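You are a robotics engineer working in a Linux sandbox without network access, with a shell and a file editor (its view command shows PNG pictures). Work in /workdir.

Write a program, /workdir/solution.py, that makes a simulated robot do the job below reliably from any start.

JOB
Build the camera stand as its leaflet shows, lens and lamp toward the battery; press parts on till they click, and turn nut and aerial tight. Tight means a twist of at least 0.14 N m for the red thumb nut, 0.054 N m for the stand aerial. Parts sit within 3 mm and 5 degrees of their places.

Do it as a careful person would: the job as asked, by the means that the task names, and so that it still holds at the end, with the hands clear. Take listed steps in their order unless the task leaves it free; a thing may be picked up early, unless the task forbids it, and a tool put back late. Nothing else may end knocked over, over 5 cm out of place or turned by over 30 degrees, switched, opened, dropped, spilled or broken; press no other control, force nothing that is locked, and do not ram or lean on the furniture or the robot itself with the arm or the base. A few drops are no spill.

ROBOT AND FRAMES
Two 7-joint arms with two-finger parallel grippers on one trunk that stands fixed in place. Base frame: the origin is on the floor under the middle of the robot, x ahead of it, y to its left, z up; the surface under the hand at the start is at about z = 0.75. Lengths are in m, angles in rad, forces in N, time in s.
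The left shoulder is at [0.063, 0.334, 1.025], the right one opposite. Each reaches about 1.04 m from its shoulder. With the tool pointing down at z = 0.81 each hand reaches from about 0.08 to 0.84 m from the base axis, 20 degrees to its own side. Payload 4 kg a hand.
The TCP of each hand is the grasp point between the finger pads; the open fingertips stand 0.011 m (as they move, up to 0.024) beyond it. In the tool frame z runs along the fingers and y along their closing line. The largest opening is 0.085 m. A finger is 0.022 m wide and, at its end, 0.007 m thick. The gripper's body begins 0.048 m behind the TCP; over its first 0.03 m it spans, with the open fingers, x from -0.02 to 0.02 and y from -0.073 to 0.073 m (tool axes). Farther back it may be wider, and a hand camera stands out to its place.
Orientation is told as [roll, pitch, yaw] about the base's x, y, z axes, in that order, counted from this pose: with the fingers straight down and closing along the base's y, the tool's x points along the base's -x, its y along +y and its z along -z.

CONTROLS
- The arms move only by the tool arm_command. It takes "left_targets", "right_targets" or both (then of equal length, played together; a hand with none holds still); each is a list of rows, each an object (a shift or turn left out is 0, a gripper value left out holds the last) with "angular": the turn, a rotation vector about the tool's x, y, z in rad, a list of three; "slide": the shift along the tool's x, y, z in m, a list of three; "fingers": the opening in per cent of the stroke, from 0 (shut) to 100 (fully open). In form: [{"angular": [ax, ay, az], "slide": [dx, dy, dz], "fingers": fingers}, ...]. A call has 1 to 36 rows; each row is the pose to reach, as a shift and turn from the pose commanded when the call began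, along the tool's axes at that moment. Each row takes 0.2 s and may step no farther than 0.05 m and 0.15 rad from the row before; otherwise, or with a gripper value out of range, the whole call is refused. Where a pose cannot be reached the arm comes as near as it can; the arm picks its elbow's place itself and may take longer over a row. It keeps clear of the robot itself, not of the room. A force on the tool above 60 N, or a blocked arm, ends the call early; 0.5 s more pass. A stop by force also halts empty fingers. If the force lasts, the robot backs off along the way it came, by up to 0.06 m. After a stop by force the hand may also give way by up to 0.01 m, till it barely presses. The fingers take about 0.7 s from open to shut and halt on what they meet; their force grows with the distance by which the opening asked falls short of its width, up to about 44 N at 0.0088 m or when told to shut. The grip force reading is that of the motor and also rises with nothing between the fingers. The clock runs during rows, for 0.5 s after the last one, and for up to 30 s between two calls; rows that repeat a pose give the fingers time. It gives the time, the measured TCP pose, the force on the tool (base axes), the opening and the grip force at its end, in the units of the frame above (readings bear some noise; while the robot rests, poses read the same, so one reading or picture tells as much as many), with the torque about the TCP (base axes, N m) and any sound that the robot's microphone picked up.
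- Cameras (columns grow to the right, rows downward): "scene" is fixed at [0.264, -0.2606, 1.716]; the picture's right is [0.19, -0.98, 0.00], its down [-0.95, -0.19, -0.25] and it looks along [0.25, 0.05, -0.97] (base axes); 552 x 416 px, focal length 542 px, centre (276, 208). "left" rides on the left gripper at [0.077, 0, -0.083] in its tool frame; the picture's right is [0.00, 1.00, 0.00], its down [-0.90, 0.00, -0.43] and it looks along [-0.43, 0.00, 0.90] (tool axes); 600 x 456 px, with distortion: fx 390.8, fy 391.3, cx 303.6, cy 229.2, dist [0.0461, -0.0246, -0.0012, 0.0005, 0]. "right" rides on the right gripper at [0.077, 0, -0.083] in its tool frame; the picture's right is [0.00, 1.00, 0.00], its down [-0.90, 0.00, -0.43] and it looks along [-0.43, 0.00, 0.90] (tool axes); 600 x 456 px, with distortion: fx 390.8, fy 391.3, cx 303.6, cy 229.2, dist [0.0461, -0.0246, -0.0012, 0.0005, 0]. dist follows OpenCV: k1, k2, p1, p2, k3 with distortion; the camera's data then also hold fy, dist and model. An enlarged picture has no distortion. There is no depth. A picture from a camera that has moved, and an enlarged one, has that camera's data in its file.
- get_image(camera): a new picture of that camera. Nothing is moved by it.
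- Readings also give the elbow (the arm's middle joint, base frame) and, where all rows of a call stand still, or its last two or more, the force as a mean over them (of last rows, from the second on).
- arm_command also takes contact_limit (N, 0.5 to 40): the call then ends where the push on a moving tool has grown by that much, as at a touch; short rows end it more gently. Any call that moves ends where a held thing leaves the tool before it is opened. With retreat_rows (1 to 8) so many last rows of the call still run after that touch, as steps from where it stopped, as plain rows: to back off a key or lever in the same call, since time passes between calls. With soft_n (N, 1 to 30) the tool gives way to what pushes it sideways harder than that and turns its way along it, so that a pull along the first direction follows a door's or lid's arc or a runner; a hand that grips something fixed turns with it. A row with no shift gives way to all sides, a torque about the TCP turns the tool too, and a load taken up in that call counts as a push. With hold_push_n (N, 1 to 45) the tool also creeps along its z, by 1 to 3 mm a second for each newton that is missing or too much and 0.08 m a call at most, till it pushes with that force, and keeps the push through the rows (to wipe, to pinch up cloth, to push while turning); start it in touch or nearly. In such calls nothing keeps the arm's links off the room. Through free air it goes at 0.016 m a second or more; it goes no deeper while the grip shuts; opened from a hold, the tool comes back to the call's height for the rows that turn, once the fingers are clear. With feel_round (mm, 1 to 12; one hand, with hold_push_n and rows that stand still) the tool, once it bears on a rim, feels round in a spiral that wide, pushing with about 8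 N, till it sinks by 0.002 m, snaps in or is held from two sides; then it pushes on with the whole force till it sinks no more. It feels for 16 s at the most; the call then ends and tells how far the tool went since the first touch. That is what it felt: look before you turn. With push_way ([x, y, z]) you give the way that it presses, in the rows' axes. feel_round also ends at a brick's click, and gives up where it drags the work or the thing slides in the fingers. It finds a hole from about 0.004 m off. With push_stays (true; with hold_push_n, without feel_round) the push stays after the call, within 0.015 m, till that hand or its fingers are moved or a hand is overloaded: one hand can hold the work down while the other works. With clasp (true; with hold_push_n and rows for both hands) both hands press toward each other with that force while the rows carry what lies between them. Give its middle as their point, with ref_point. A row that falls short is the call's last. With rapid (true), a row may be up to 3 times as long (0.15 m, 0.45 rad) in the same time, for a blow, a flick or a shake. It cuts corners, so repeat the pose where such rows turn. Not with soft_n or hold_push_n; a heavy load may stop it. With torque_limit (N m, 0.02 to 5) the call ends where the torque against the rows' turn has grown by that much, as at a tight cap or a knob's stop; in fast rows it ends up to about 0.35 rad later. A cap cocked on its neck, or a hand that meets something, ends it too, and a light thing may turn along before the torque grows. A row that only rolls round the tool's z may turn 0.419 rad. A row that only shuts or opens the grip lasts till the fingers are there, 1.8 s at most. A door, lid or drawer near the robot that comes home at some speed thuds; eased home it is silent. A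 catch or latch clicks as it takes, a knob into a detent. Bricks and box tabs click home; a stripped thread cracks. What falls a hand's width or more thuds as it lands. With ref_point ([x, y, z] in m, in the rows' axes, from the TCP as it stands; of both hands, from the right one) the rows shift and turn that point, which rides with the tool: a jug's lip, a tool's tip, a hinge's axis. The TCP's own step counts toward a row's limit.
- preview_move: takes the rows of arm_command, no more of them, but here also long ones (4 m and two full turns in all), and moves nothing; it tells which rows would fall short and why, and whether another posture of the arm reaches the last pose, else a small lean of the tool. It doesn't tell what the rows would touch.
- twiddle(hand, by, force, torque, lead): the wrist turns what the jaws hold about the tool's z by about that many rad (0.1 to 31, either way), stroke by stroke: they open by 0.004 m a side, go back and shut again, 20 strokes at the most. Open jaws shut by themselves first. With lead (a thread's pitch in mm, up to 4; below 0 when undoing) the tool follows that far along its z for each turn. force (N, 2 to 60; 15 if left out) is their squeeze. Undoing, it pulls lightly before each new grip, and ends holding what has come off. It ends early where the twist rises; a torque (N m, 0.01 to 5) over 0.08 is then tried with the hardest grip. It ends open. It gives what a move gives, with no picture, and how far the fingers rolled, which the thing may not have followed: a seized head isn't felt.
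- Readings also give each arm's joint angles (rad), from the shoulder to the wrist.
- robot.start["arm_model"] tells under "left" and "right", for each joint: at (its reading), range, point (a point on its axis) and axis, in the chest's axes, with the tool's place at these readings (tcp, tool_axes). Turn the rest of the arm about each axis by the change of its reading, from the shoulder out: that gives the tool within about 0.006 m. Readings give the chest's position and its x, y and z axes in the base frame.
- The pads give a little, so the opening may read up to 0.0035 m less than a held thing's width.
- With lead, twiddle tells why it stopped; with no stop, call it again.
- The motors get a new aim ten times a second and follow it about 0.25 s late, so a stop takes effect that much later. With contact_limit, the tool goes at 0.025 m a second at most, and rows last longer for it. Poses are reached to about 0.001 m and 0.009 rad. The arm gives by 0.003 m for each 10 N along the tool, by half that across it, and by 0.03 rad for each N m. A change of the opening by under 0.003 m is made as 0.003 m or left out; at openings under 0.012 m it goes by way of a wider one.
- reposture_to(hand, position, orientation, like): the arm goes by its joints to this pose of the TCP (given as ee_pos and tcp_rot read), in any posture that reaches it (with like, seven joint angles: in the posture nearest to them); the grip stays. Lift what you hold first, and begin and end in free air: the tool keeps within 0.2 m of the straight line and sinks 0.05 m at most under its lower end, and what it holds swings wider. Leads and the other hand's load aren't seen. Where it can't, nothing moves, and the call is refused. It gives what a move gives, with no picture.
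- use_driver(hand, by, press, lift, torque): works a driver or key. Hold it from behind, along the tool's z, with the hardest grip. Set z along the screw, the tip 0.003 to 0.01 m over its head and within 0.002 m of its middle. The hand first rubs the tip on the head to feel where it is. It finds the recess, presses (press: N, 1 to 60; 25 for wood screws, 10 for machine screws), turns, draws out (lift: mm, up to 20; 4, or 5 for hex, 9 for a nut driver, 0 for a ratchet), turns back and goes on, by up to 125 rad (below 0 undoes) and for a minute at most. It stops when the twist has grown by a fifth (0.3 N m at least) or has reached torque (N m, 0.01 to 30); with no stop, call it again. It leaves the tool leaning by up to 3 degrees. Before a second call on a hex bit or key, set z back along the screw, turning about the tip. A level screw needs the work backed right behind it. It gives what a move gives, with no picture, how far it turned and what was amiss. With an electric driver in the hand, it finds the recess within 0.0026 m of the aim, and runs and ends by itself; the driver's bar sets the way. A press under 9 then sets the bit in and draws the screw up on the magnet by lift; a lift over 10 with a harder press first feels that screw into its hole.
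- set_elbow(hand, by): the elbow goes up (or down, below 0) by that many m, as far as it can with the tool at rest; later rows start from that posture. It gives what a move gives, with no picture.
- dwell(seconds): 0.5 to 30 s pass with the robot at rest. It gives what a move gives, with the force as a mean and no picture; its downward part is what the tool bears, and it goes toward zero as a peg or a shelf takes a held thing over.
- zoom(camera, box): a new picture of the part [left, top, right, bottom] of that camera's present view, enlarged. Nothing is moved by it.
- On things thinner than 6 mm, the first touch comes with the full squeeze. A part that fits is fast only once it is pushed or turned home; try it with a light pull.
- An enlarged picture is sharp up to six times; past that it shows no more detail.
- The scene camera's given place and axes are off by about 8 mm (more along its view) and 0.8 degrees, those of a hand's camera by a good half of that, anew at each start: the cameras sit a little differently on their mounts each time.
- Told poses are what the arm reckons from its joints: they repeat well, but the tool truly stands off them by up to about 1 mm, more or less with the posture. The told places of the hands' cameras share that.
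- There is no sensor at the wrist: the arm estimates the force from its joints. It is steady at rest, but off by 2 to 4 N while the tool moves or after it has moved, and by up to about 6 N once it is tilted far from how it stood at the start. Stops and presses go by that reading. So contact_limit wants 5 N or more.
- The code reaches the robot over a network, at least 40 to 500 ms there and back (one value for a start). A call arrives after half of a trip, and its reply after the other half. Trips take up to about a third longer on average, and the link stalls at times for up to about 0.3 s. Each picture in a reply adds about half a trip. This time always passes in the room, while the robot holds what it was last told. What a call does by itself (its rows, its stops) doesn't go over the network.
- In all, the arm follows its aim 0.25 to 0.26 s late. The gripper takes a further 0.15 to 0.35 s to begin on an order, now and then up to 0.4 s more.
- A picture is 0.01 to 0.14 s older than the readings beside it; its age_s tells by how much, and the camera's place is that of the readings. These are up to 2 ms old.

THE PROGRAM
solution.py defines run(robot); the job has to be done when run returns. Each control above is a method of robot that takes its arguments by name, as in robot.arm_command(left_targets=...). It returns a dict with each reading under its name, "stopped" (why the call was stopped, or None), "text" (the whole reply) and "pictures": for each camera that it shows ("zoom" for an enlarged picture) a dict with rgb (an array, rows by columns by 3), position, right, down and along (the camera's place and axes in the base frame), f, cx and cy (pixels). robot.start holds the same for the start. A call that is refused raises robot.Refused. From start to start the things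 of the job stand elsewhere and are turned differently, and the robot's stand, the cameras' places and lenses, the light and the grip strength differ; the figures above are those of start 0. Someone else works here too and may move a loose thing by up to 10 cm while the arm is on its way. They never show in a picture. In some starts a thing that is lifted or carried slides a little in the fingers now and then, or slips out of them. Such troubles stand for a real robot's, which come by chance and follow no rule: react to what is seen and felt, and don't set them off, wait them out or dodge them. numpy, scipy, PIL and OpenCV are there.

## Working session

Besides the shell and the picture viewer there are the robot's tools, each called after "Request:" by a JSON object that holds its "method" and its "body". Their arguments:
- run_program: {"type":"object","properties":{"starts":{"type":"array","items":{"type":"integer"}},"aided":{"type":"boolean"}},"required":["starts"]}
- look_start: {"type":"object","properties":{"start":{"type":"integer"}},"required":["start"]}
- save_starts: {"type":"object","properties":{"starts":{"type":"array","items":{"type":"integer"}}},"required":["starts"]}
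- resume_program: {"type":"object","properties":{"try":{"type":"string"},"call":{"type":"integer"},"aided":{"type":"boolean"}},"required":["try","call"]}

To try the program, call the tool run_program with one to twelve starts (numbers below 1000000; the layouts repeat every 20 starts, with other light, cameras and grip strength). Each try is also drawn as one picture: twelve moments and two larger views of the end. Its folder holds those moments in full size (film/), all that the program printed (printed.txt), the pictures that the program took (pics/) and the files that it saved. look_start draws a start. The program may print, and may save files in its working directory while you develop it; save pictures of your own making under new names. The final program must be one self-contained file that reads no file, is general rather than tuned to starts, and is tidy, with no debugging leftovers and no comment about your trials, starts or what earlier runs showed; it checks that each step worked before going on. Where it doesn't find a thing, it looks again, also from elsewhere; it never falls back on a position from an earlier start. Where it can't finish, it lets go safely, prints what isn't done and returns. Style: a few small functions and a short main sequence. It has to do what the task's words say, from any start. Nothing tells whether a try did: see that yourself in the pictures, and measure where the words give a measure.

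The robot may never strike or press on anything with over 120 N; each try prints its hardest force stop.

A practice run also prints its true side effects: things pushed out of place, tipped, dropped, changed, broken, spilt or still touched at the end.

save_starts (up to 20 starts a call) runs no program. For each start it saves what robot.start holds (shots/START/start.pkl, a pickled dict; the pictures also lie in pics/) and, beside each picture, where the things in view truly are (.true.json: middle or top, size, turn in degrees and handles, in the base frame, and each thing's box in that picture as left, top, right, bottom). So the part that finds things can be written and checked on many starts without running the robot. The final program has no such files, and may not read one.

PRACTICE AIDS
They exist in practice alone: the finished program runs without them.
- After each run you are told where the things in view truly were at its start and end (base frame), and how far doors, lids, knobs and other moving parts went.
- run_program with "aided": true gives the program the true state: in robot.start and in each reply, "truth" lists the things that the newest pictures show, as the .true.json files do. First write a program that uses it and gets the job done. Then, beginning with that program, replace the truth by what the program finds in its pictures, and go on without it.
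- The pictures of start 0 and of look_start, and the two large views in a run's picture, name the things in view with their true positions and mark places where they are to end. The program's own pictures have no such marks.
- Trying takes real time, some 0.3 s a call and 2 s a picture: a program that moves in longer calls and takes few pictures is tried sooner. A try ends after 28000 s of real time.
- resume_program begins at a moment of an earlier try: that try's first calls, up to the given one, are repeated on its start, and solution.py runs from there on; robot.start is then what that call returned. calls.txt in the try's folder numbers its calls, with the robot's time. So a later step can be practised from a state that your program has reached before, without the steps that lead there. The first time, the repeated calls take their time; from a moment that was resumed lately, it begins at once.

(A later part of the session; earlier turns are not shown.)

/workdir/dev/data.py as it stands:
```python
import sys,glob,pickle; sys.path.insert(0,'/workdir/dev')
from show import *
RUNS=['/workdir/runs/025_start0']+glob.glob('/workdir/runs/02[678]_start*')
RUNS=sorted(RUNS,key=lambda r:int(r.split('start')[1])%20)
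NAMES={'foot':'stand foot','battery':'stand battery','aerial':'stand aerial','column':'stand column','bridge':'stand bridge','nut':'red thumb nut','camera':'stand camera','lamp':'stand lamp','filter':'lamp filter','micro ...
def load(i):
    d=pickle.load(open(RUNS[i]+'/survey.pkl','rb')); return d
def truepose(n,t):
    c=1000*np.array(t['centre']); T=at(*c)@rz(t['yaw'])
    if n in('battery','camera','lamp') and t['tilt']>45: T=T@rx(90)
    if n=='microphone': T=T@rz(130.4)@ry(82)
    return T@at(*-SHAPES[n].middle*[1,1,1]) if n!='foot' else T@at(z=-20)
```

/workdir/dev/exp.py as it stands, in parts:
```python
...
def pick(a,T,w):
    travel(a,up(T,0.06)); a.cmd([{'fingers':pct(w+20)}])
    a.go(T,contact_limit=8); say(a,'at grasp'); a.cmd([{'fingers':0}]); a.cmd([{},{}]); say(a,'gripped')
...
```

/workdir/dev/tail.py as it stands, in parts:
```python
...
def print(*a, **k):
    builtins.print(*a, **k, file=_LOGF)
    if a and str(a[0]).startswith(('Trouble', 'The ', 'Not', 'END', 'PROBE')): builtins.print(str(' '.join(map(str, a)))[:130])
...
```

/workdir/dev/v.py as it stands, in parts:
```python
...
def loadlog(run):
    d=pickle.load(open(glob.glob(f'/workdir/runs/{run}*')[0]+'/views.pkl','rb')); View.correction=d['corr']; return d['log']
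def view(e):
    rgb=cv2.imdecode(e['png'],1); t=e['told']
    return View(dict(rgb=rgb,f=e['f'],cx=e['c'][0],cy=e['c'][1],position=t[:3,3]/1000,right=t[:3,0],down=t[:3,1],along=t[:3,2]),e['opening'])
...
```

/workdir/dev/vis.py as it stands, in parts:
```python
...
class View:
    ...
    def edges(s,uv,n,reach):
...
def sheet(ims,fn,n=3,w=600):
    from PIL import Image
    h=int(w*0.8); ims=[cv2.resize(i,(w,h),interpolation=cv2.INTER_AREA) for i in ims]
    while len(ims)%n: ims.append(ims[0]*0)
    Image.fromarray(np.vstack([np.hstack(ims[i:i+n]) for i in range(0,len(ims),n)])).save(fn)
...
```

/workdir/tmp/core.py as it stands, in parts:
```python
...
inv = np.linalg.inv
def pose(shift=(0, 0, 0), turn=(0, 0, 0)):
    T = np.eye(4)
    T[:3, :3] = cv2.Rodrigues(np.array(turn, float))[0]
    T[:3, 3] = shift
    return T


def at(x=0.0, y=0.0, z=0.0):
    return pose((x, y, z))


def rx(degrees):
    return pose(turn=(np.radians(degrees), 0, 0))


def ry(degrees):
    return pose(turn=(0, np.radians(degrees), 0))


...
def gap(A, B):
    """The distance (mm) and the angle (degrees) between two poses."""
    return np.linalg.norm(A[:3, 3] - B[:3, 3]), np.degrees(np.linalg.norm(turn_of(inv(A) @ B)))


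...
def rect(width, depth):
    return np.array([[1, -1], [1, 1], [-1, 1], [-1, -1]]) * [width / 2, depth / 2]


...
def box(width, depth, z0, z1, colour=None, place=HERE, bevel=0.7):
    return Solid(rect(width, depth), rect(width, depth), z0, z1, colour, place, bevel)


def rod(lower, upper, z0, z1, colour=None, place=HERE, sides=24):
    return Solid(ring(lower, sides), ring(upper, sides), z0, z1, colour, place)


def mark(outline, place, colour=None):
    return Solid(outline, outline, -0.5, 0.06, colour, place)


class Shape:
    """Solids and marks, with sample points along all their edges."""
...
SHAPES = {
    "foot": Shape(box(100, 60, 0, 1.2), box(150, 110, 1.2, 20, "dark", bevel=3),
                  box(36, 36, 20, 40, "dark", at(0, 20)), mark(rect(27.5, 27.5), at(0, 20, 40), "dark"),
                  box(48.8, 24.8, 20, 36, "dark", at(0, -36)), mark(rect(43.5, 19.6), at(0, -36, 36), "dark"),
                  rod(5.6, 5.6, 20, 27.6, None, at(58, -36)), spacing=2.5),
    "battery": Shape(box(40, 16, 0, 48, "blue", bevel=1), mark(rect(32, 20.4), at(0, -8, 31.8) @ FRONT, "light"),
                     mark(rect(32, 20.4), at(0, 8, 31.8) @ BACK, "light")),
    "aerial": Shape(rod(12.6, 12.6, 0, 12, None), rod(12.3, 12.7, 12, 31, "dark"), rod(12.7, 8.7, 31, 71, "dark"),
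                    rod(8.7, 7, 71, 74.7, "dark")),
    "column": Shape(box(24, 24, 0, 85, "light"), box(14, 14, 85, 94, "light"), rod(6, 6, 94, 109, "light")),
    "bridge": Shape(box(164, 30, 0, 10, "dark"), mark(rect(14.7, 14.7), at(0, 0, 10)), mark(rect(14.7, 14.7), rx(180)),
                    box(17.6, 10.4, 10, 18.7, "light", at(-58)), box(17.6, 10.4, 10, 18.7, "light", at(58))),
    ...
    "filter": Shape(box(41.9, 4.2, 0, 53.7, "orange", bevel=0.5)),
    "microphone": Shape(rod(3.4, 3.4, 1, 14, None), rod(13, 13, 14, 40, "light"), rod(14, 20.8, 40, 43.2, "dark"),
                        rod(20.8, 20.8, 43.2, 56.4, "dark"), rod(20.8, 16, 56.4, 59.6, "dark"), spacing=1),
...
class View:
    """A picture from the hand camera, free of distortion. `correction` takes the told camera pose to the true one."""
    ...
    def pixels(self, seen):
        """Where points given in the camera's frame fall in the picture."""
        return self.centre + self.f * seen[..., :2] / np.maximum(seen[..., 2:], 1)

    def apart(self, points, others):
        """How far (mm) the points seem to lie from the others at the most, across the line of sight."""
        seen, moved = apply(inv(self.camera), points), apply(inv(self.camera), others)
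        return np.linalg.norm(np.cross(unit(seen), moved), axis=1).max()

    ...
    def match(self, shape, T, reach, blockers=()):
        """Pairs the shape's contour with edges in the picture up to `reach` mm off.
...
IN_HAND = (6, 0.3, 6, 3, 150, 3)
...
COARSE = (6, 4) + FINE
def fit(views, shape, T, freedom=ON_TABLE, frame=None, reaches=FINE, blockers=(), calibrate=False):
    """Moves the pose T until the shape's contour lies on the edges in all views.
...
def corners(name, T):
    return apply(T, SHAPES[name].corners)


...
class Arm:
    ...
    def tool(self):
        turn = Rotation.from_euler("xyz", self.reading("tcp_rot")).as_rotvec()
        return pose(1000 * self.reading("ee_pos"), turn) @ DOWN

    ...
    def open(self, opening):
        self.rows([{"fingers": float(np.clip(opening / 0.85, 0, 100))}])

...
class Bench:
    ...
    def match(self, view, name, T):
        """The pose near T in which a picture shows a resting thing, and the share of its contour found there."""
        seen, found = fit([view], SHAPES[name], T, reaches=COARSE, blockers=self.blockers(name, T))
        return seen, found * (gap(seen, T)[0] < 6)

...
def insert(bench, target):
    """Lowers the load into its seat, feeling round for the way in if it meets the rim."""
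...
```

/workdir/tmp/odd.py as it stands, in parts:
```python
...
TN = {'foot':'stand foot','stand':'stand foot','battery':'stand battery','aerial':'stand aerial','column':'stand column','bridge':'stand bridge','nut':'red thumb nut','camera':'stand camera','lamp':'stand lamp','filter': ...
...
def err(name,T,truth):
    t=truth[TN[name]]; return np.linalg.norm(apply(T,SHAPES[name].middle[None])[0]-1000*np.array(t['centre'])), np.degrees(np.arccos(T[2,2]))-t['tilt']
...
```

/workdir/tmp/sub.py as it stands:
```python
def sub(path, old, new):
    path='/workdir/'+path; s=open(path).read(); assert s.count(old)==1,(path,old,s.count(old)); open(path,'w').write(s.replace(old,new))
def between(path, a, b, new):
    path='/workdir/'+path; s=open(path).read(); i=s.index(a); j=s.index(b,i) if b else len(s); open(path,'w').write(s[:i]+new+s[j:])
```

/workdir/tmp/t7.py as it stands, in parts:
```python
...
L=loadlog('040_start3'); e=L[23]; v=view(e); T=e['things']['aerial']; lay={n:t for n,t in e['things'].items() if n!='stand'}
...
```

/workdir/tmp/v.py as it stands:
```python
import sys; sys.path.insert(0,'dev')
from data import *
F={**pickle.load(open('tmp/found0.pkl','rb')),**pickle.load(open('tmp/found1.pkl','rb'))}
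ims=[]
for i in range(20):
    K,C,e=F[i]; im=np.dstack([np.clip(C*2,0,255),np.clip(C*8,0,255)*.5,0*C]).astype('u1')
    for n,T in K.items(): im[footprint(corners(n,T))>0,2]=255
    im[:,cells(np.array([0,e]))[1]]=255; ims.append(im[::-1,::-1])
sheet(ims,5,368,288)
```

View /workdir/tmp/a.png

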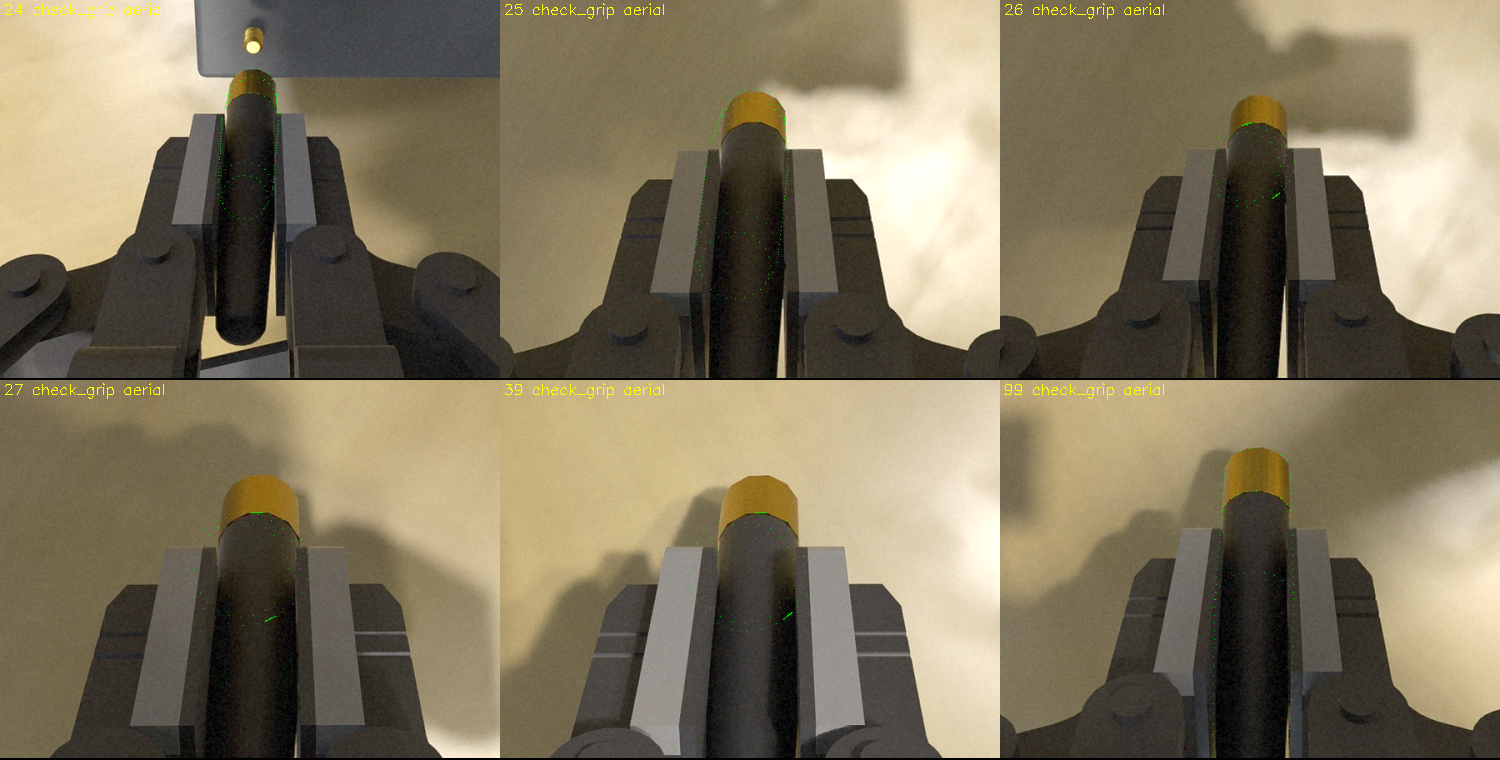

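```bash
cd /workdir && cat dev/show.py | head -40; cat tmp/odd.py | head -40; cat dev/v.py; ls runs/*/views.pkl | xargs du -m | awk '{printf "%s %s; ", $1, $2}'; python3 - <<'EOF'
import pickle
d=pickle.load(open('/workdir/runs/047_start16/views.pkl','rb')); print(d['log'][24]['truth']['stand aerial'])
EOF
```

```text
import sys,pickle; sys.path.insert(0,'/workdir/tmp')
import os; os.system('cd /workdir; cat src/[1-8]*.py > tmp/core.$$; mv tmp/core.$$ tmp/core.py')
from core import *
from PIL import Image
def overlay(rgb,f,c,cam,items,col=(0,255,0)):
    im=np.clip((rgb/255.)**0.7*255*1.1,0,255).astype('u1').copy()
    for n,T in items:
        p,_=SHAPES[n].contour((inv(T)@cam)[:3,3]); s=apply(inv(cam)@T,p); px=c+f*s[:,:2]/s[:,2:]
        for u,v in px:
            if 0<=u<im.shape[1]-1 and 0<=v<im.shape[0]-1: im[int(round(v)),int(round(u))]=col
    return im
def sheet(ims,cols,w,h,out='/workdir/tmp/a.png',labels=None):
    rows=(len(ims)+cols-1)//cols; W=Image.new('RGB',(cols*w,rows*h))
    for k,i in enumerate(ims):
        s=min(w/i.shape[1],h/i.shape[0]); i=cv2.resize(i,None,fx=s,fy=s,interpolation=cv2.INTER_AREA) if s!=1 else i.copy()
        cv2.putText(i,str(labels[k] if labels else k),(3,14),0,.5,(255,255,0)); W.paste(Image.fromarray(i),((k%cols)*w,(k//cols)*h))
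    W.save(out)
if __name__=='__main__':
    L=pickle.load(open(sys.argv[1]+'/views.pkl','rb')); C=pose([2.9862,0.3529,2.5936],np.array([-3.7804,-0.9696,-2.6369])/1000)
    idx=eval(sys.argv[2]) if len(sys.argv)>2 else range(len(L)); idx=list(idx)
    cols=int(sys.argv[3]) if len(sys.argv)>3 else 3; w=int(sys.argv[4]) if len(sys.argv)>4 else 600
    sheet([overlay(L[i][1],L[i][2],L[i][3],L[i][4]@C,[(L[i][0],L[i][5])]) for i in idx],cols,w,int(w*.76),labels=[f'{i} {L[i][0]}' for i in idx])
import sys; sys.path.insert(0,'/workdir/dev')
from v import *
import time
np.set_printoptions(precision=2,suppress=True,linewidth=200)
TN = {'foot':'stand foot','stand':'stand foot','battery':'stand battery','aerial':'stand aerial','column':'stand column','bridge':'stand bridge','nut':'red thumb nut','camera':'stand camera','lamp':'stand lamp','filter':'lamp filter','microphone':'plug-in microphone'}
CASES={'043_start0':['bridge','camera','lamp','microphone','aerial','filter','battery'],'043_start2':['column','camera','lamp','microphone','bridge','aerial','filter'],
 '043_start9':['column','camera','nut','filter','microphone','bridge','lamp'],'043_start12':['nut','aerial','camera','bridge','lamp','battery','column'],'042_start15':['column'],'042_start13':['camera']}
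def case(run):
    L=loadlog(run); w=[e for e in L if e['tag']=='wide'] or L[155:165] if run!='042_start13' else L[63:73]
    e=w[-1]; stand(e); things={n:T for n,T in e['things'].items() if n not in CASES[run]}
    S=Survey([view(x) for x in w]); S.area=cv2.dilate(np.uint8([x for x in L if 'clutter' in x][0]['clutter']>0),disc(15))==0
    return L,S,things,e['truth']
def err(name,T,truth):
    t=truth[TN[name]]; return np.linalg.norm(apply(T,SHAPES[name].middle[None])[0]-1000*np.array(t['centre'])), np.degrees(np.arccos(T[2,2]))-t['tilt']
if __name__=='__main__':
  for run in sys.argv[1:]:
    L,S,things,truth=case(run); out={}; old=pickle.load(open(f'/workdir/tmp/odd_{run}.pkl','rb'))
    for name in CASES[run]:
        if os.environ.get('ONLY') and name not in os.environ['ONLY']:
            things[name]=max(old[name][1],key=lambda r:r[0])[3]; out[name]=old[name]; continue
        t0=time.time(); opts=S.odd_options(name,things,S.area); t1=time.time(); res=[]
        for lk,T in opts:
            T2,f=fit(S.views,SHAPES[name],T,ANYHOW,reaches=FROM_AFAR,blockers=blockers(name,T,things))
            res.append((f*np.sqrt(lk),f,lk,T2,T))
        out[name]=(dict(things),res); order=sorted(range(len(res)),key=lambda i:-res[i][0]); good=[i for i in order if err(name,res[i][3],truth)[0]<4 and abs(err(name,res[i][3],truth)[1])<6]
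        b=res[order[0]] if res else None
        print(run,name,'t %.0f+%.0f'%(t1-t0,time.time()-t1),'best',b and (np.array(b[:3]),np.array(err(name,b[3],truth))),'| good',len(good),good and (order.index(good[0]),good[0],np.array(res[good[0]][:3])),flush=True)
        if good: things[name]=res[good[0]][3]
    pickle.dump(out,open(f'/workdir/tmp/odd_{run}.pkl','wb'))
import sys; sys.path.insert(0,'/workdir/dev')
from show import *
import glob
def loadlog(run):
    d=pickle.load(open(glob.glob(f'/workdir/runs/{run}*')[0]+'/views.pkl','rb')); View.correction=d['corr']; return d['log']
def view(e):
    rgb=cv2.imdecode(e['png'],1); t=e['told']
    return View(dict(rgb=rgb,f=e['f'],cx=e['c'][0],cy=e['c'][1],position=t[:3,3]/1000,right=t[:3,0],down=t[:3,1],along=t[:3,2]),e['opening'])
def stand(e): SHAPES['stand']=Shape(*[p.moved(T) for n,T in e['mounted'].items() for p in SHAPES[n].pieces],spacing=2)
if __name__=='__main__':
    L=loadlog(sys.argv[1]); idx=list(eval(sys.argv[2])); cols=int(sys.argv[3]) if len(sys.argv)>3 else 3; w=int(sys.argv[4]) if len(sys.argv)>4 else 500
    ims=[]
    for i in idx:
        e=L[i]; stand(e); ims.append(overlay(cv2.imdecode(e['png'],1),e['f'],e['c'],e['told']@View.correction,e['items']))
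    sheet(ims,cols,w,int(w*.76),labels=[f"{i} {L[i]['tag'].split('/')[-1]} {L[i]['items'][0][0] if L[i]['items'] else ''}" for i in idx])
34 runs/009_start0/views.pkl; 3 runs/011_start0/views.pkl; 10 runs/012_start0/views.pkl; 19 runs/013_start0/views.pkl; 15 runs/014_start0/views.pkl; 22 runs/020_start0/views.pkl; 8 runs/021_start0/views.pkl; 4 runs/023_start0/views.pkl; 1 runs/029_start0/views.pkl; 12 runs/037_start0/views.pkl; 3 runs/038_start0/views.pkl; 3 runs/039_start0/views.pkl; 11 runs/040_start1/views.pkl; 26 runs/040_start3/views.pkl; 35 runs/041_start11/views.pkl; 12 runs/041_start14/views.pkl; 13 runs/041_start5/views.pkl; 13 runs/041_start6/views.pkl; 18 runs/041_start7/views.pkl; 10 runs/041_start8/views.pkl; 10 runs/042_start0/views.pkl; 10 runs/042_start11/views.pkl; 39 runs/042_start15/views.pkl; 12 runs/042_start4/views.pkl; 7 runs/043_start0/views.pkl; 7 runs/043_start12/views.pkl; 7 runs/043_start2/views.pkl; 7 runs/043_start9/views.pkl; 15 runs/044_start15/views.pkl; 3 runs/045_start15/views.pkl; 41 runs/046_start2/views.pkl; 34 runs/046_start9/views.pkl; 9 runs/047_start12/views.pkl; 9 runs/047_start13/views.pkl; 26 runs/047_start16/views.pkl; 8 runs/047_start17/views.pkl; 9 runs/047_start18/views.pkl; 19 runs/047_start19/views.pkl; 8 runs/047_start2/views.pkl; 14 runs/047_start9/views.pkl; {'name': 'stand aerial', 'centre': [0.346, -0.4, 0.841], 'size': [0.013, 0.013, 0.075], 'yaw': -122.0, 'tilt': 1, 'foot_top_z': [0.803, 0.878]}
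```

```bash
cd /workdir/tmp && cat > hb_make.py <<'EOF'
from odd import *
import re
out=[]
for r in sorted(glob.glob('/workdir/runs/04[0-9]_*/views.pkl')+glob.glob('/workdir/runs/05[0-9]_*/views.pkl')):
    run=r.split('/')[-2]
    try: txt=open(r.replace('views.pkl','log.txt')).read(); L=loadlog(run)
    except Exception as e: print(run,e); continue
    for m in re.finditer(r'see#(\d+) (\S*check_grip) (\w+) \[(.*?)\] \[(.*?)\] ([\d.]+)',txt):
        e=L[int(m[1])]; n=m[3]
        if TN[n] not in e['truth'] or e['items'][0][0]!=n: continue
        D=pose([float(x) for x in m[4].split()],np.radians([float(x) for x in m[5].split()]))
        out.append(dict(run=run,i=int(m[1]),name=n,prior=e['items'][0][1]@inv(D),old=e['items'][0][1],truth={TN[n]:e['truth'][TN[n]]},corr=View.correction,e={k:e[k] for k in('png','told','f','c','opening')}))
pickle.dump(out[::2],open('hb0.pkl','wb')); pickle.dump(out[1::2],open('hb1.pkl','wb')); print(len(out),collections.Counter(o['name'] for o in out))
for o in out:
    a,b=err(o['name'],o['prior'],o['truth']),err(o['name'],o['old'],o['truth'])
    if a[0]>2.5 or abs(a[1])>4 or b[0]>2.5 or abs(b[1])>4: print(o['run'],o['i'],o['name'],'prior',np.array(a).round(1),'result',np.array(b).round(1))
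EOF
python3 hb_make.py; du -m hb*.pkl
```

```text
473 Counter({'battery': 179, 'camera': 63, 'lamp': 55, 'aerial': 40, 'nut': 34, 'microphone': 34, 'bridge': 28, 'column': 21, 'filter': 19})
040_start1 19 battery prior [ 5.3 -7.6] result [1.7 0.6]
040_start1 20 battery prior [ 1.8 16.3] result [ 1.8 19.5]
040_start1 24 battery prior [ 2.6 -0.5] result [ 0.8 -0.5]
040_start1 60 lamp prior [ 5.4 -2.6] result [2.1 6.4]
040_start1 61 lamp prior [ 3.  -6.6] result [ 3.4 -6.6]
040_start3 19 battery prior [ 3.  -0.8] result [1.9 0.8]
040_start3 22 battery prior [2.8 0.2] result [1.  0.4]
040_start3 130 nut prior [ 43.5 -19.8] result [ 40.2 -16.1]
040_start3 155 nut prior [ 9.4 -0.2] result [ 16.5 -15. ]
040_start3 158 nut prior [ 2.4 -0.8] result [ 2.9 -0.4]
040_start3 176 lamp prior [ 4.4 -0.8] result [ 2.1 -0.1]
041_start14 71 filter prior [ 0.3 -0.7] result [4.1 0.5]
041_start5 26 column prior [ 0.8 -0.8] result [2.8 0.2]
041_start6 101 filter prior [0.6 0.2] result [2.7 2. ]
041_start7 26 aerial prior [ 1.2 -0.7] result [3.2 7.9]
041_start7 28 aerial prior [ 1.9 -8.9] result [ 2.6 -7.1]
041_start7 34 column prior [1.2 0.1] result [3.3 0.9]
041_start7 127 microphone prior [ 1.2 -0.8] result [ 2.8 -0.4]
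041_start8 30 column prior [ 1.3 -1. ] result [ 2.8 -0.5]
042_start0 73 filter prior [0.6 0.2] result [3.8 0.8]
042_start15 145 battery prior [ 4.1 -0.8] result [0.6 0.5]
042_start4 75 filter prior [ 4.9 -0.7] result [3.9 3.8]
044_start15 14 battery prior [ 5.1 -4.1] result [1.1 3.5]
044_start15 37 bridge prior [ 3.4 -0.7] result [ 0.9 -0.6]
044_start15 85 lamp prior [ 3.9 -1.7] result [2.4 2.6]
044_start15 100 microphone prior [ 6.1 -0.5] result [ 1.1 -0.1]
046_start9 64 battery prior [3.  0.2] result [0.6 0.3]
046_start9 163 battery prior [3.1 0. ] result [0.4 0.6]
046_start9 206 battery prior [4.5 4.3] result [0.9 2.7]
046_start9 268 battery prior [3.  2.9] result [1.  3.2]
046_start9 274 battery prior [4.1 2.1] result [0.8 2.6]
046_start9 384 battery prior [4.2 1. ] result [0.6 1.1]
047_start12 26 aerial prior [1.  0.1] result [4.1 1.8]
047_start13 30 column prior [ 0.7 -0.7] result [ 3.4 -0. ]
047_start16 24 aerial prior [ 0.9 -0.7] result [11.4 17.1]
047_start16 25 aerial prior [ 10.8 -17.8] result [ 17.7 -16.4]
047_start16 26 aerial prior [ 18.  -19.7] result [23.  -6.5]
047_start16 27 aerial prior [ 22.5 -32.9] result [ 23.7 -32.6]
047_start16 39 aerial prior [ 22.3 -33.8] result [ 26.4 -33.8]
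047_start16 51 aerial prior [ 21.9 -35.8] result [ 24.3 -35.9]
047_start16 63 aerial prior [ 22.7 -36.8] result [ 29.4 -36.6]
047_start16 75 aerial prior [ 22.4 -36.8] result [ 21.4 -36.7]
047_start16 87 aerial prior [ 23.1 -38.7] result [ 24.4 -32.3]
047_start16 99 aerial prior [ 24.8 -40.7] result [ 8.8 -3. ]
047_start16 101 aerial prior [ 9.1 -2.9] result [1.7 1. ]
047_start16 114 aerial prior [ 7.6 -8.8] result [1.1 0.4]
047_start19 24 aerial prior [ 1.  -0.7] result [23.  30.1]
047_start19 25 aerial prior [ 23.6 -30.8] result [ 24.1 -30.5]
047_start19 37 aerial prior [ 23.8 -37.9] result [ 23.3 -37.9]
047_start19 49 aerial prior [ 24.7 -37.7] result [ 24.2 -36.2]
047_start19 108 camera prior [ 22.6 -10. ] result [16.4 12.2]
047_start19 109 camera prior [ 17.1 -31.8] result [ 15.8 -31.8]
047_start19 136 lamp prior [ 2.8 -3.9] result [1.2 0.4]
047_start19 172 microphone prior [2.6 0.1] result [0.7 0.3]
047_start9 104 nut prior [2.9 0.1] result [0.7 0.9]
047_start9 142 lamp prior [ 4.4 -3.9] result [ 0.5 -0.2]
047_start9 174 microphone prior [ 3.4 -0.6] result [ 0.9 -0.6]
14	hb0.pkl
13	hb1.pkl
```

```bash
cd /workdir && python3 - <<'EOF'
import sys; sys.path.insert(0,'tmp'); sys.path.insert(0,'dev')
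from odd import *
ims=[]
for run,i in (('047_start16',22),('047_start16',24),('047_start19',24),('047_start19',63),('047_start19',64),('047_start19',71)):
    L=loadlog(run); e=L[i]; rgb=cv2.imdecode(e['png'],1); ims.append(np.clip((rgb/255.)**0.55*280,0,255).astype('u1'))
sheet(ims,3,600,456)
EOF
```

```text
(no output)
```

View /workdir/tmp/a.png

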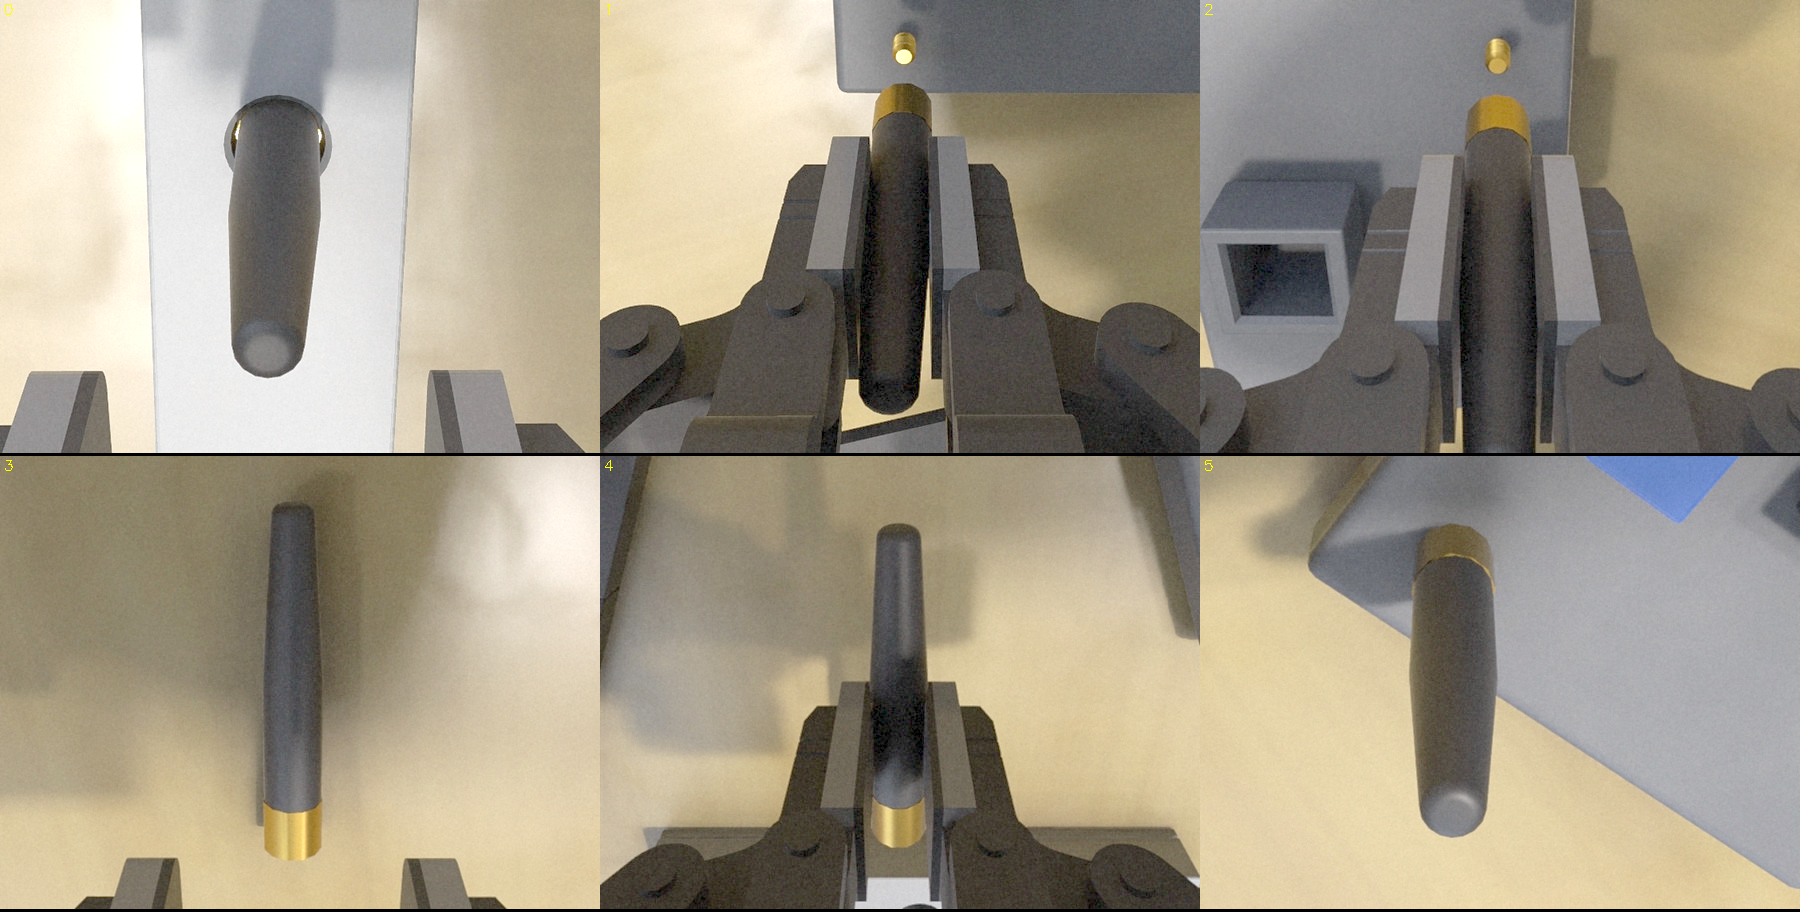

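```bash
cd /workdir/tmp && cat > ed.py <<'EOF'
from sub import *
sub('src/2_shapes.py','''def mark(outline''','''def spindle(colour, *profile):
    """Rods that join smoothly, with these diameters at these heights."""
    rods = [rod(lower, upper, z0, z1, colour) for (lower, z0), (upper, z1) in zip(profile, profile[1:])]
    for below, above in zip(rods, rods[1:]):
        below.edges[0] = (*below.edges[0][:3], above.edges.pop(1)[2], False)
    return rods


def mark(outline''')
between('src/2_shapes.py','    "aerial": Shape(','    "column"','''    "aerial": Shape(rod(12.6, 12.6, 0, 12), *spindle("dark", (12.3, 12), (12.7, 31), (8.7, 71), (7, 74.7))),
''')
between('src/2_shapes.py','    "microphone": Shape(','    "rack"','''    "microphone": Shape(rod(3.4, 3.4, 1, 14), rod(13, 13, 14, 40, "light"),
                        *spindle("dark", (14, 40), (20.8, 43.2), (20.8, 56.4), (16, 59.6)), spacing=1),
''')
between('src/2_shapes.py','    "bridge": Shape(','    "nut"','''    "bridge": Shape(box(164, 30, 0, 10, "dark"), *[mark(rect(14.7, 14.7), face) for face in (at(z=10), rx(180))],
                    *[box(17.6, 10.4, 10, 18.7, "light", at(x)) for x in (-58, 58)]),
''')
EOF
python3 ed.py
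cat > hb.py <<'EOF'
from odd import *
import core
part=sys.argv[1]; C=pickle.load(open(f'hb{part}.pkl','rb')); rng=np.random.default_rng(1); out=[]; cnt=collections.Counter()
for o in C:
    n=o['name']; a=err(n,o['prior'],o['truth'])
    if a[0]>1.6 or abs(a[1])>2: continue
    cnt[n]+=1
    if cnt[n]>(20 if n=='aerial' else 8): continue
    View.correction=o['corr']; v=view(o['e']); pads=v.tool@at(z=12); T0=o['prior']
    for kind in ('none','small','big'):
        d,t={'none':(0,0),'small':(rng.uniform(2,7),rng.uniform(-10,10)),'big':(rng.uniform(4,12),rng.choice([-1,1])*rng.uniform(8,22))}[kind]
        T=inv(at(z=-d)@pads@ry(t)@inv(pads))@T0; res=[]
        for turn in (0, 7, -7, 15, -15,25, -25, 40, -40):
            for drop in (0,-4, 4, 9, 15):
                S,f=fit([v],SHAPES[n],at(z=-drop) @ pads @ ry(turn) @ inv(pads) @ T,IN_HAND,pads,COARSE)
                seen,ways,off,con=v.match(SHAPES[n],S,0.7); good=np.minimum(con/0.08,1)**2*(np.abs(off)<0.42)
                px=v.pixels(seen) if len(seen) else np.zeros((0,2)); cell=v.f/130*1.5
                area=len({tuple(p) for p in (px[good>0.5]//cell).astype(int)}); tot=len({tuple(p) for p in (px//cell).astype(int)})
                res.append((turn,drop,f,area,tot,np.linalg.norm(corners(n,S)-corners(n,T),axis=1).max(),np.linalg.norm(S[:3,3]-T0[:3,3]),np.degrees(np.arccos(min(1,S[:3,2]@T0[:3,2]))),v.apart(corners(n,S),corners(n,T)),np.linalg.norm((S@inv(T)@pads-pads)[:3,3]),gap(S,T)[1],(S@inv(T)@pads-pads)[2,3]))
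        out.append((o['run'],o['i'],n,kind,np.array(res)))
pickle.dump(out,open(f'hbres{part}.pkl','wb'))
EOF
(python3 hb.py 0 & python3 hb.py 1; wait)
```

```text
(no output)
```

```bash
cd /workdir/tmp && cat > hb_eval.py <<'EOF'
import pickle,numpy as np,collections
R=pickle.load(open('hbres0.pkl','rb'))+pickle.load(open('hbres1.pkl','rb'))
def ev(tag,pick,show=False):
    bad=collections.Counter(); tot=collections.Counter(); vb=collections.Counter()
    for run,i,n,kind,r in R:
        k=pick(r); b=r[k,6]>3.5 or r[k,7]>5; bad[kind]+=b; tot[kind]+=1; vb[kind]+=r[k,6]>7 or r[k,7]>10
        if b and show: 
            g=r[(r[:,6]<3.5)&(r[:,7]<5)]; print('  ',run,i,n,kind,'pick',r[k,2:].round(2),'good',g[g[:,2].argmax(),2:].round(2) if len(g) else None)
    print(tag,dict(bad),'very',dict(vb),dict(tot))
np.set_printoptions(suppress=True,linewidth=200)
def old(r):
    if r[0,2]>=0.8: return 0
    k=r[:25,2].argmax(); k=k if r[k,2]>r[0,2]+0.1 else 0
    if r[k,2]<0.8 and r[25:,2].max()>r[k,2]+0.1: k=25+r[25:,2].argmax()
    return k
ev('old',old)
for pw in (0,0.25,0.5,1):
  for a,b in ((0,0),(0.003,0.002),(0.006,0.004),(0.01,0.006)):
    ev(f'area^{pw} {a} {b}',lambda r:(r[:,2]*(r[:,3]/r[:,3].max())**pw-a*r[:,9]-b*r[:,10]).argmax())
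EOF
python3 hb_eval.py
```

```text
old {'none': np.int64(2), 'small': np.int64(8), 'big': np.int64(10)} very {'none': np.int64(0), 'small': np.int64(2), 'big': np.int64(8)} {'none': 149, 'small': 149, 'big': 149}
area^0 0 0 {'none': np.int64(10), 'small': np.int64(7), 'big': np.int64(6)} very {'none': np.int64(8), 'small': np.int64(3), 'big': np.int64(3)} {'none': 149, 'small': 149, 'big': 149}
area^0 0.003 0.002 {'none': np.int64(4), 'small': np.int64(8), 'big': np.int64(7)} very {'none': np.int64(1), 'small': np.int64(2), 'big': np.int64(3)} {'none': 149, 'small': 149, 'big': 149}
area^0 0.006 0.004 {'none': np.int64(4), 'small': np.int64(8), 'big': np.int64(9)} very {'none': np.int64(1), 'small': np.int64(2), 'big': np.int64(5)} {'none': 149, 'small': 149, 'big': 149}
area^0 0.01 0.006 {'none': np.int64(3), 'small': np.int64(9), 'big': np.int64(12)} very {'none': np.int64(0), 'small': np.int64(2), 'big': np.int64(10)} {'none': 149, 'small': 149, 'big': 149}
area^0.25 0 0 {'none': np.int64(5), 'small': np.int64(7), 'big': np.int64(7)} very {'none': np.int64(1), 'small': np.int64(2), 'big': np.int64(2)} {'none': 149, 'small': 149, 'big': 149}
area^0.25 0.003 0.002 {'none': np.int64(5), 'small': np.int64(8), 'big': np.int64(8)} very {'none': np.int64(1), 'small': np.int64(2), 'big': np.int64(3)} {'none': 149, 'small': 149, 'big': 149}
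area^0.25 0.006 0.004 {'none': np.int64(4), 'small': np.int64(8), 'big': np.int64(8)} very {'none': np.int64(1), 'small': np.int64(1), 'big': np.int64(4)} {'none': 149, 'small': 149, 'big': 149}
area^0.25 0.01 0.006 {'none': np.int64(3), 'small': np.int64(8), 'big': np.int64(10)} very {'none': np.int64(0), 'small': np.int64(1), 'big': np.int64(7)} {'none': 149, 'small': 149, 'big': 149}
area^0.5 0 0 {'none': np.int64(7), 'small': np.int64(9), 'big': np.int64(9)} very {'none': np.int64(4), 'small': np.int64(3), 'big': np.int64(4)} {'none': 149, 'small': 149, 'big': 149}
area^0.5 0.003 0.002 {'none': np.int64(5), 'small': np.int64(8), 'big': np.int64(9)} very {'none': np.int64(2), 'small': np.int64(3), 'big': np.int64(5)} {'none': 149, 'small': 149, 'big': 149}
area^0.5 0.006 0.004 {'none': np.int64(5), 'small': np.int64(7), 'big': np.int64(10)} very {'none': np.int64(2), 'small': np.int64(2), 'big': np.int64(6)} {'none': 149, 'small': 149, 'big': 149}
area^0.5 0.01 0.006 {'none': np.int64(3), 'small': np.int64(8), 'big': np.int64(11)} very {'none': np.int64(0), 'small': np.int64(1), 'big': np.int64(8)} {'none': 149, 'small': 149, 'big': 149}
area^1 0 0 {'none': np.int64(9), 'small': np.int64(11), 'big': np.int64(10)} very {'none': np.int64(6), 'small': np.int64(6), 'big': np.int64(5)} {'none': 149, 'small': 149, 'big': 149}
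area^1 0.003 0.002 {'none': np.int64(7), 'small': np.int64(10), 'big': np.int64(10)} very {'none': np.int64(4), 'small': np.int64(5), 'big': np.int64(6)} {'none': 149, 'small': 149, 'big': 149}
area^1 0.006 0.004 {'none': np.int64(7), 'small': np.int64(9), 'big': np.int64(11)} very {'none': np.int64(4), 'small': np.int64(3), 'big': np.int64(7)} {'none': 149, 'small': 149, 'big': 149}
area^1 0.01 0.006 {'none': np.int64(5), 'small': np.int64(8), 'big': np.int64(11)} very {'none': np.int64(2), 'small': np.int64(3), 'big': np.int64(7)} {'none': 149, 'small': 149, 'big': 149}
```

```bash
cd /workdir/tmp && sed -i '/^for pw/,$d' hb_eval.py && cat >> hb_eval.py <<'EOF'
ev('old',old,True)
ev('new',lambda r:(r[:,2]-0.005*r[:,9]-0.003*r[:,10]+0.03*(np.arange(len(r))==0)).argmax(),True)
EOF
python3 hb_eval.py
```

```text
old {'none': np.int64(2), 'small': np.int64(8), 'big': np.int64(10)} very {'none': np.int64(0), 'small': np.int64(2), 'big': np.int64(8)} {'none': 149, 'small': 149, 'big': 149}
   040_start3 187 filter small pick [ 0.81 39.   50.    2.58  8.68  7.7   2.5   2.54  0.19  0.81] good [ 0.94 40.   44.   11.46  0.27  0.2   5.    6.46  7.31 -6.46]
   040_start3 187 filter big pick [ 0.81 54.   63.    2.51 20.32 20.1   2.34  1.91  1.54 -1.49] good [ 0.94 41.   44.   25.    0.29  0.25 14.91  7.37 21.4  -7.37]
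   041_start7 26 aerial small pick [ 0.89 47.   51.   27.01 26.77 34.27 20.18 14.29 28.5  12.74] good [ 0.74 60.   72.    6.55  0.59  0.28  5.32  4.8   5.49 -4.78]
   041_start7 26 aerial big pick [ 0.86 51.   63.   12.68 20.12 26.32  6.29  9.07  6.81  6.08] good [  0.75  55.    70.    19.57   1.39   0.39  14.78  11.07  19.9  -11.  ]
   041_start8 69 filter small pick [ 0.96 45.   49.   11.01  5.25  0.21 10.98  3.02  8.46 -1.52] good [ 1.   45.   45.   13.48  0.98  0.76 12.49  6.87  9.43 -6.87]
   041_start8 69 filter big pick [ 0.94 43.   49.   20.83  7.96  0.77 20.83  4.33 18.49 -1.95] good [ 1.   45.   45.   24.8   1.    0.74 23.13  9.96 20.   -9.96]
   042_start0 73 filter none pick [ 0.93 41.   42.    4.73  4.02  0.92  1.02  4.48  0.92 -3.63] good [ 0.92 40.   41.    4.96  2.7   2.68  2.21  4.45  2.68 -2.53]
   042_start0 73 filter small pick [ 0.98 38.   39.    9.81  4.05  1.01  8.5   5.92  7.26 -5.49] good [ 0.95 41.   43.   12.5   2.95  3.27 11.28  7.08 11.53 -5.78]
   042_start0 73 filter big pick [ 0.86 34.   43.    4.22 13.91  3.78  4.13  2.76  4.85  1.23] good [  0.92  40.    41.    19.48   2.62   2.71  14.86  14.21  11.33 -13.87]
   047_start18 26 aerial big pick [ 0.82 53.   62.   10.13  6.07 10.75  8.74  6.72  9.65 -6.71] good [ 0.98 71.   71.   15.53  1.69  1.27 15.02  7.36 19.13 -7.19]
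   041_start14 71 filter none pick [ 0.92 41.   43.    5.35  4.27  1.4   1.25  4.99  1.4  -3.96] good [ 0.91 41.   44.    3.25  1.42  2.12  1.82  2.94  2.12 -1.34]
   041_start14 71 filter big pick [ 0.85 46.   55.    7.41  9.15 12.13  2.66  6.74  0.77 -5.03] good [  0.94  44.    45.    20.84   1.22   0.82   9.85  12.67  12.07 -12.61]
   041_start5 34 column small pick [  0.77 134.   159.     6.25   6.99   6.06   4.29   6.     0.93  -5.96] good [  0.84 126.   149.     7.54   0.62   0.17   4.78   2.8    4.99  -2.7 ]
   047_start12 26 aerial big pick [ 0.82 66.   73.    7.16  7.3   8.18  5.66  5.69  5.63 -5.64] good [  0.85  57.    68.    14.38   1.01   0.66  12.01  10.43  13.16 -10.42]
   047_start16 24 aerial small pick [ 0.92 66.   69.   11.54  5.24  2.02  6.51  3.79 11.24  1.1 ] good [ 0.81 61.   68.    9.12  2.82  1.    6.63  2.25 10.22 -1.07]
   047_start16 24 aerial big pick [ 0.89 65.   71.   12.9   5.31  2.73 12.49  8.08 11.83 -7.25] good [ 0.82 60.   72.   14.56  2.46  0.38 13.13  9.95 14.18 -9.85]
   047_start16 116 aerial small pick [ 0.81 54.   65.    8.98  1.59  5.07  5.49  4.56  8.24 -4.38] good [ 0.97 70.   72.    4.69  0.7   0.68  3.92  4.08  2.49 -4.04]
   047_start16 116 aerial big pick [  0.81  54.    65.    16.33   1.69   6.44  14.46  11.57  15.01 -11.52] good [  0.99  70.    70.    19.71   1.55   1.01  18.36  12.84  20.44 -12.77]
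   047_start19 66 aerial small pick [ 0.98 62.   64.    6.    3.59  0.59  5.89  2.85  6.34 -2.54] good [ 0.98 62.   62.    5.78  2.77  0.32  5.78  3.48  6.06 -3.32]
   047_start19 75 column big pick [ 0.76 61.   82.   17.88  9.28  7.07 11.78  4.86 13.59 -4.2 ] good [  0.72  94.   132.    26.3    1.14   0.52  17.16  11.1   20.16 -11.1 ]
old {'none': np.int64(2), 'small': np.int64(8), 'big': np.int64(10)} very {'none': np.int64(0), 'small': np.int64(2), 'big': np.int64(8)} {'none': 149, 'small': 149, 'big': 149}
   041_start5 98 filter big pick [ 0.92 38.   41.   21.46  6.64  4.59 19.53  1.07 22.54 -0.81] good [ 0.93 44.   44.   21.4   0.8   1.1  13.02  6.73 16.86 -6.55]
   041_start7 26 aerial small pick [ 0.84 58.   69.   11.75  5.41  0.19  5.6   9.8   5.58 -9.35] good [ 0.74 60.   72.    6.55  0.59  0.28  5.32  4.8   5.49 -4.78]
   041_start7 26 aerial big pick [ 0.94 51.   60.   23.   18.06 28.79 18.43 16.46  9.28  4.23] good [  0.75  55.    70.    19.57   1.39   0.39  14.78  11.07  19.9  -11.  ]
   041_start8 69 filter small pick [ 0.99 46.   47.   11.15  4.43  0.16 11.15  3.22  8.51 -2.29] good [ 1.   45.   45.   13.48  0.98  0.76 12.49  6.87  9.43 -6.87]
   041_start8 69 filter big pick [ 0.99 46.   47.   22.19  4.52  0.06 21.87  5.73 19.2  -5.27] good [ 1.   45.   45.   24.8   1.    0.74 23.13  9.96 20.   -9.96]
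   042_start0 73 filter none pick [ 0.98 38.   40.    3.78  3.59  0.78  1.66  3.05  0.78 -2.33] good [ 0.92 40.   41.    4.96  2.7   2.68  2.21  4.45  2.68 -2.53]
   042_start0 73 filter small pick [ 0.98 38.   39.    9.81  4.05  1.01  8.5   5.92  7.26 -5.49] good [ 0.95 41.   43.   12.5   2.95  3.27 11.28  7.08 11.53 -5.78]
   042_start0 73 filter big pick [ 0.93 31.   36.    5.38 12.46 11.65  2.85  4.11  3.02 -4.11] good [  0.92  40.    41.    19.48   2.62   2.71  14.86  14.21  11.33 -13.87]
   041_start14 71 filter none pick [ 0.98 38.   39.    5.75  5.44  3.99  5.08  1.53  3.99 -0.39] good [ 0.91 41.   44.    3.25  1.42  2.12  1.82  2.94  2.12 -1.34]
   041_start14 71 filter small pick [ 0.98 38.   39.    6.13  5.4   3.85  2.99  6.13  0.07 -5.81] good [ 0.94 44.   45.    8.37  0.89  0.68  6.87  6.15  4.53 -6.05]
   041_start14 71 filter big pick [  0.95  44.    46.    15.87   1.79   9.54   3.93  13.21   3.35 -11.84] good [  0.94  44.    45.    20.84   1.22   0.82   9.85  12.67  12.07 -12.61]
   047_start12 26 aerial big pick [ 0.82 66.   73.    7.16  7.3   8.18  5.66  5.69  5.63 -5.64] good [  0.85  57.    68.    14.38   1.01   0.66  12.01  10.43  13.16 -10.42]
   047_start16 24 aerial none pick [ 0.89 62.   69.    6.84  4.86  2.35  0.71  5.7   2.35  4.32] good [ 0.83 62.   70.    4.01  3.06  1.13  0.52  3.47  1.13  2.67]
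   047_start16 24 aerial small pick [ 0.92 66.   69.   11.54  5.24  2.02  6.51  3.79 11.24  1.1 ] good [ 0.81 61.   68.    9.12  2.82  1.    6.63  2.25 10.22 -1.07]
   047_start16 24 aerial big pick [ 0.89 65.   71.   12.9   5.31  2.73 12.49  8.08 11.83 -7.25] good [ 0.82 60.   72.   14.56  2.46  0.38 13.13  9.95 14.18 -9.85]
   047_start18 73 filter small pick [ 0.91 84.   95.    9.58  3.58  3.08  5.79  8.1   6.11 -8.08] good [ 0.91 84.   94.    9.27  3.28  3.16  5.79  7.84  6.2  -7.8 ]
   047_start19 66 aerial small pick [ 0.98 62.   64.    6.    3.59  0.59  5.89  2.85  6.34 -2.54] good [ 0.98 62.   62.    5.78  2.77  0.32  5.78  3.48  6.06 -3.32]
   047_start19 75 column big pick [ 0.76 61.   82.   17.88  9.28  7.07 11.78  4.86 13.59 -4.2 ] good [  0.72  94.   132.    26.3    1.14   0.52  17.16  11.1   20.16 -11.1 ]
new {'none': np.int64(3), 'small': np.int64(7), 'big': np.int64(8)} very {'none': np.int64(0), 'small': np.int64(0), 'big': np.int64(4)} {'none': 149, 'small': 149, 'big': 149}
```

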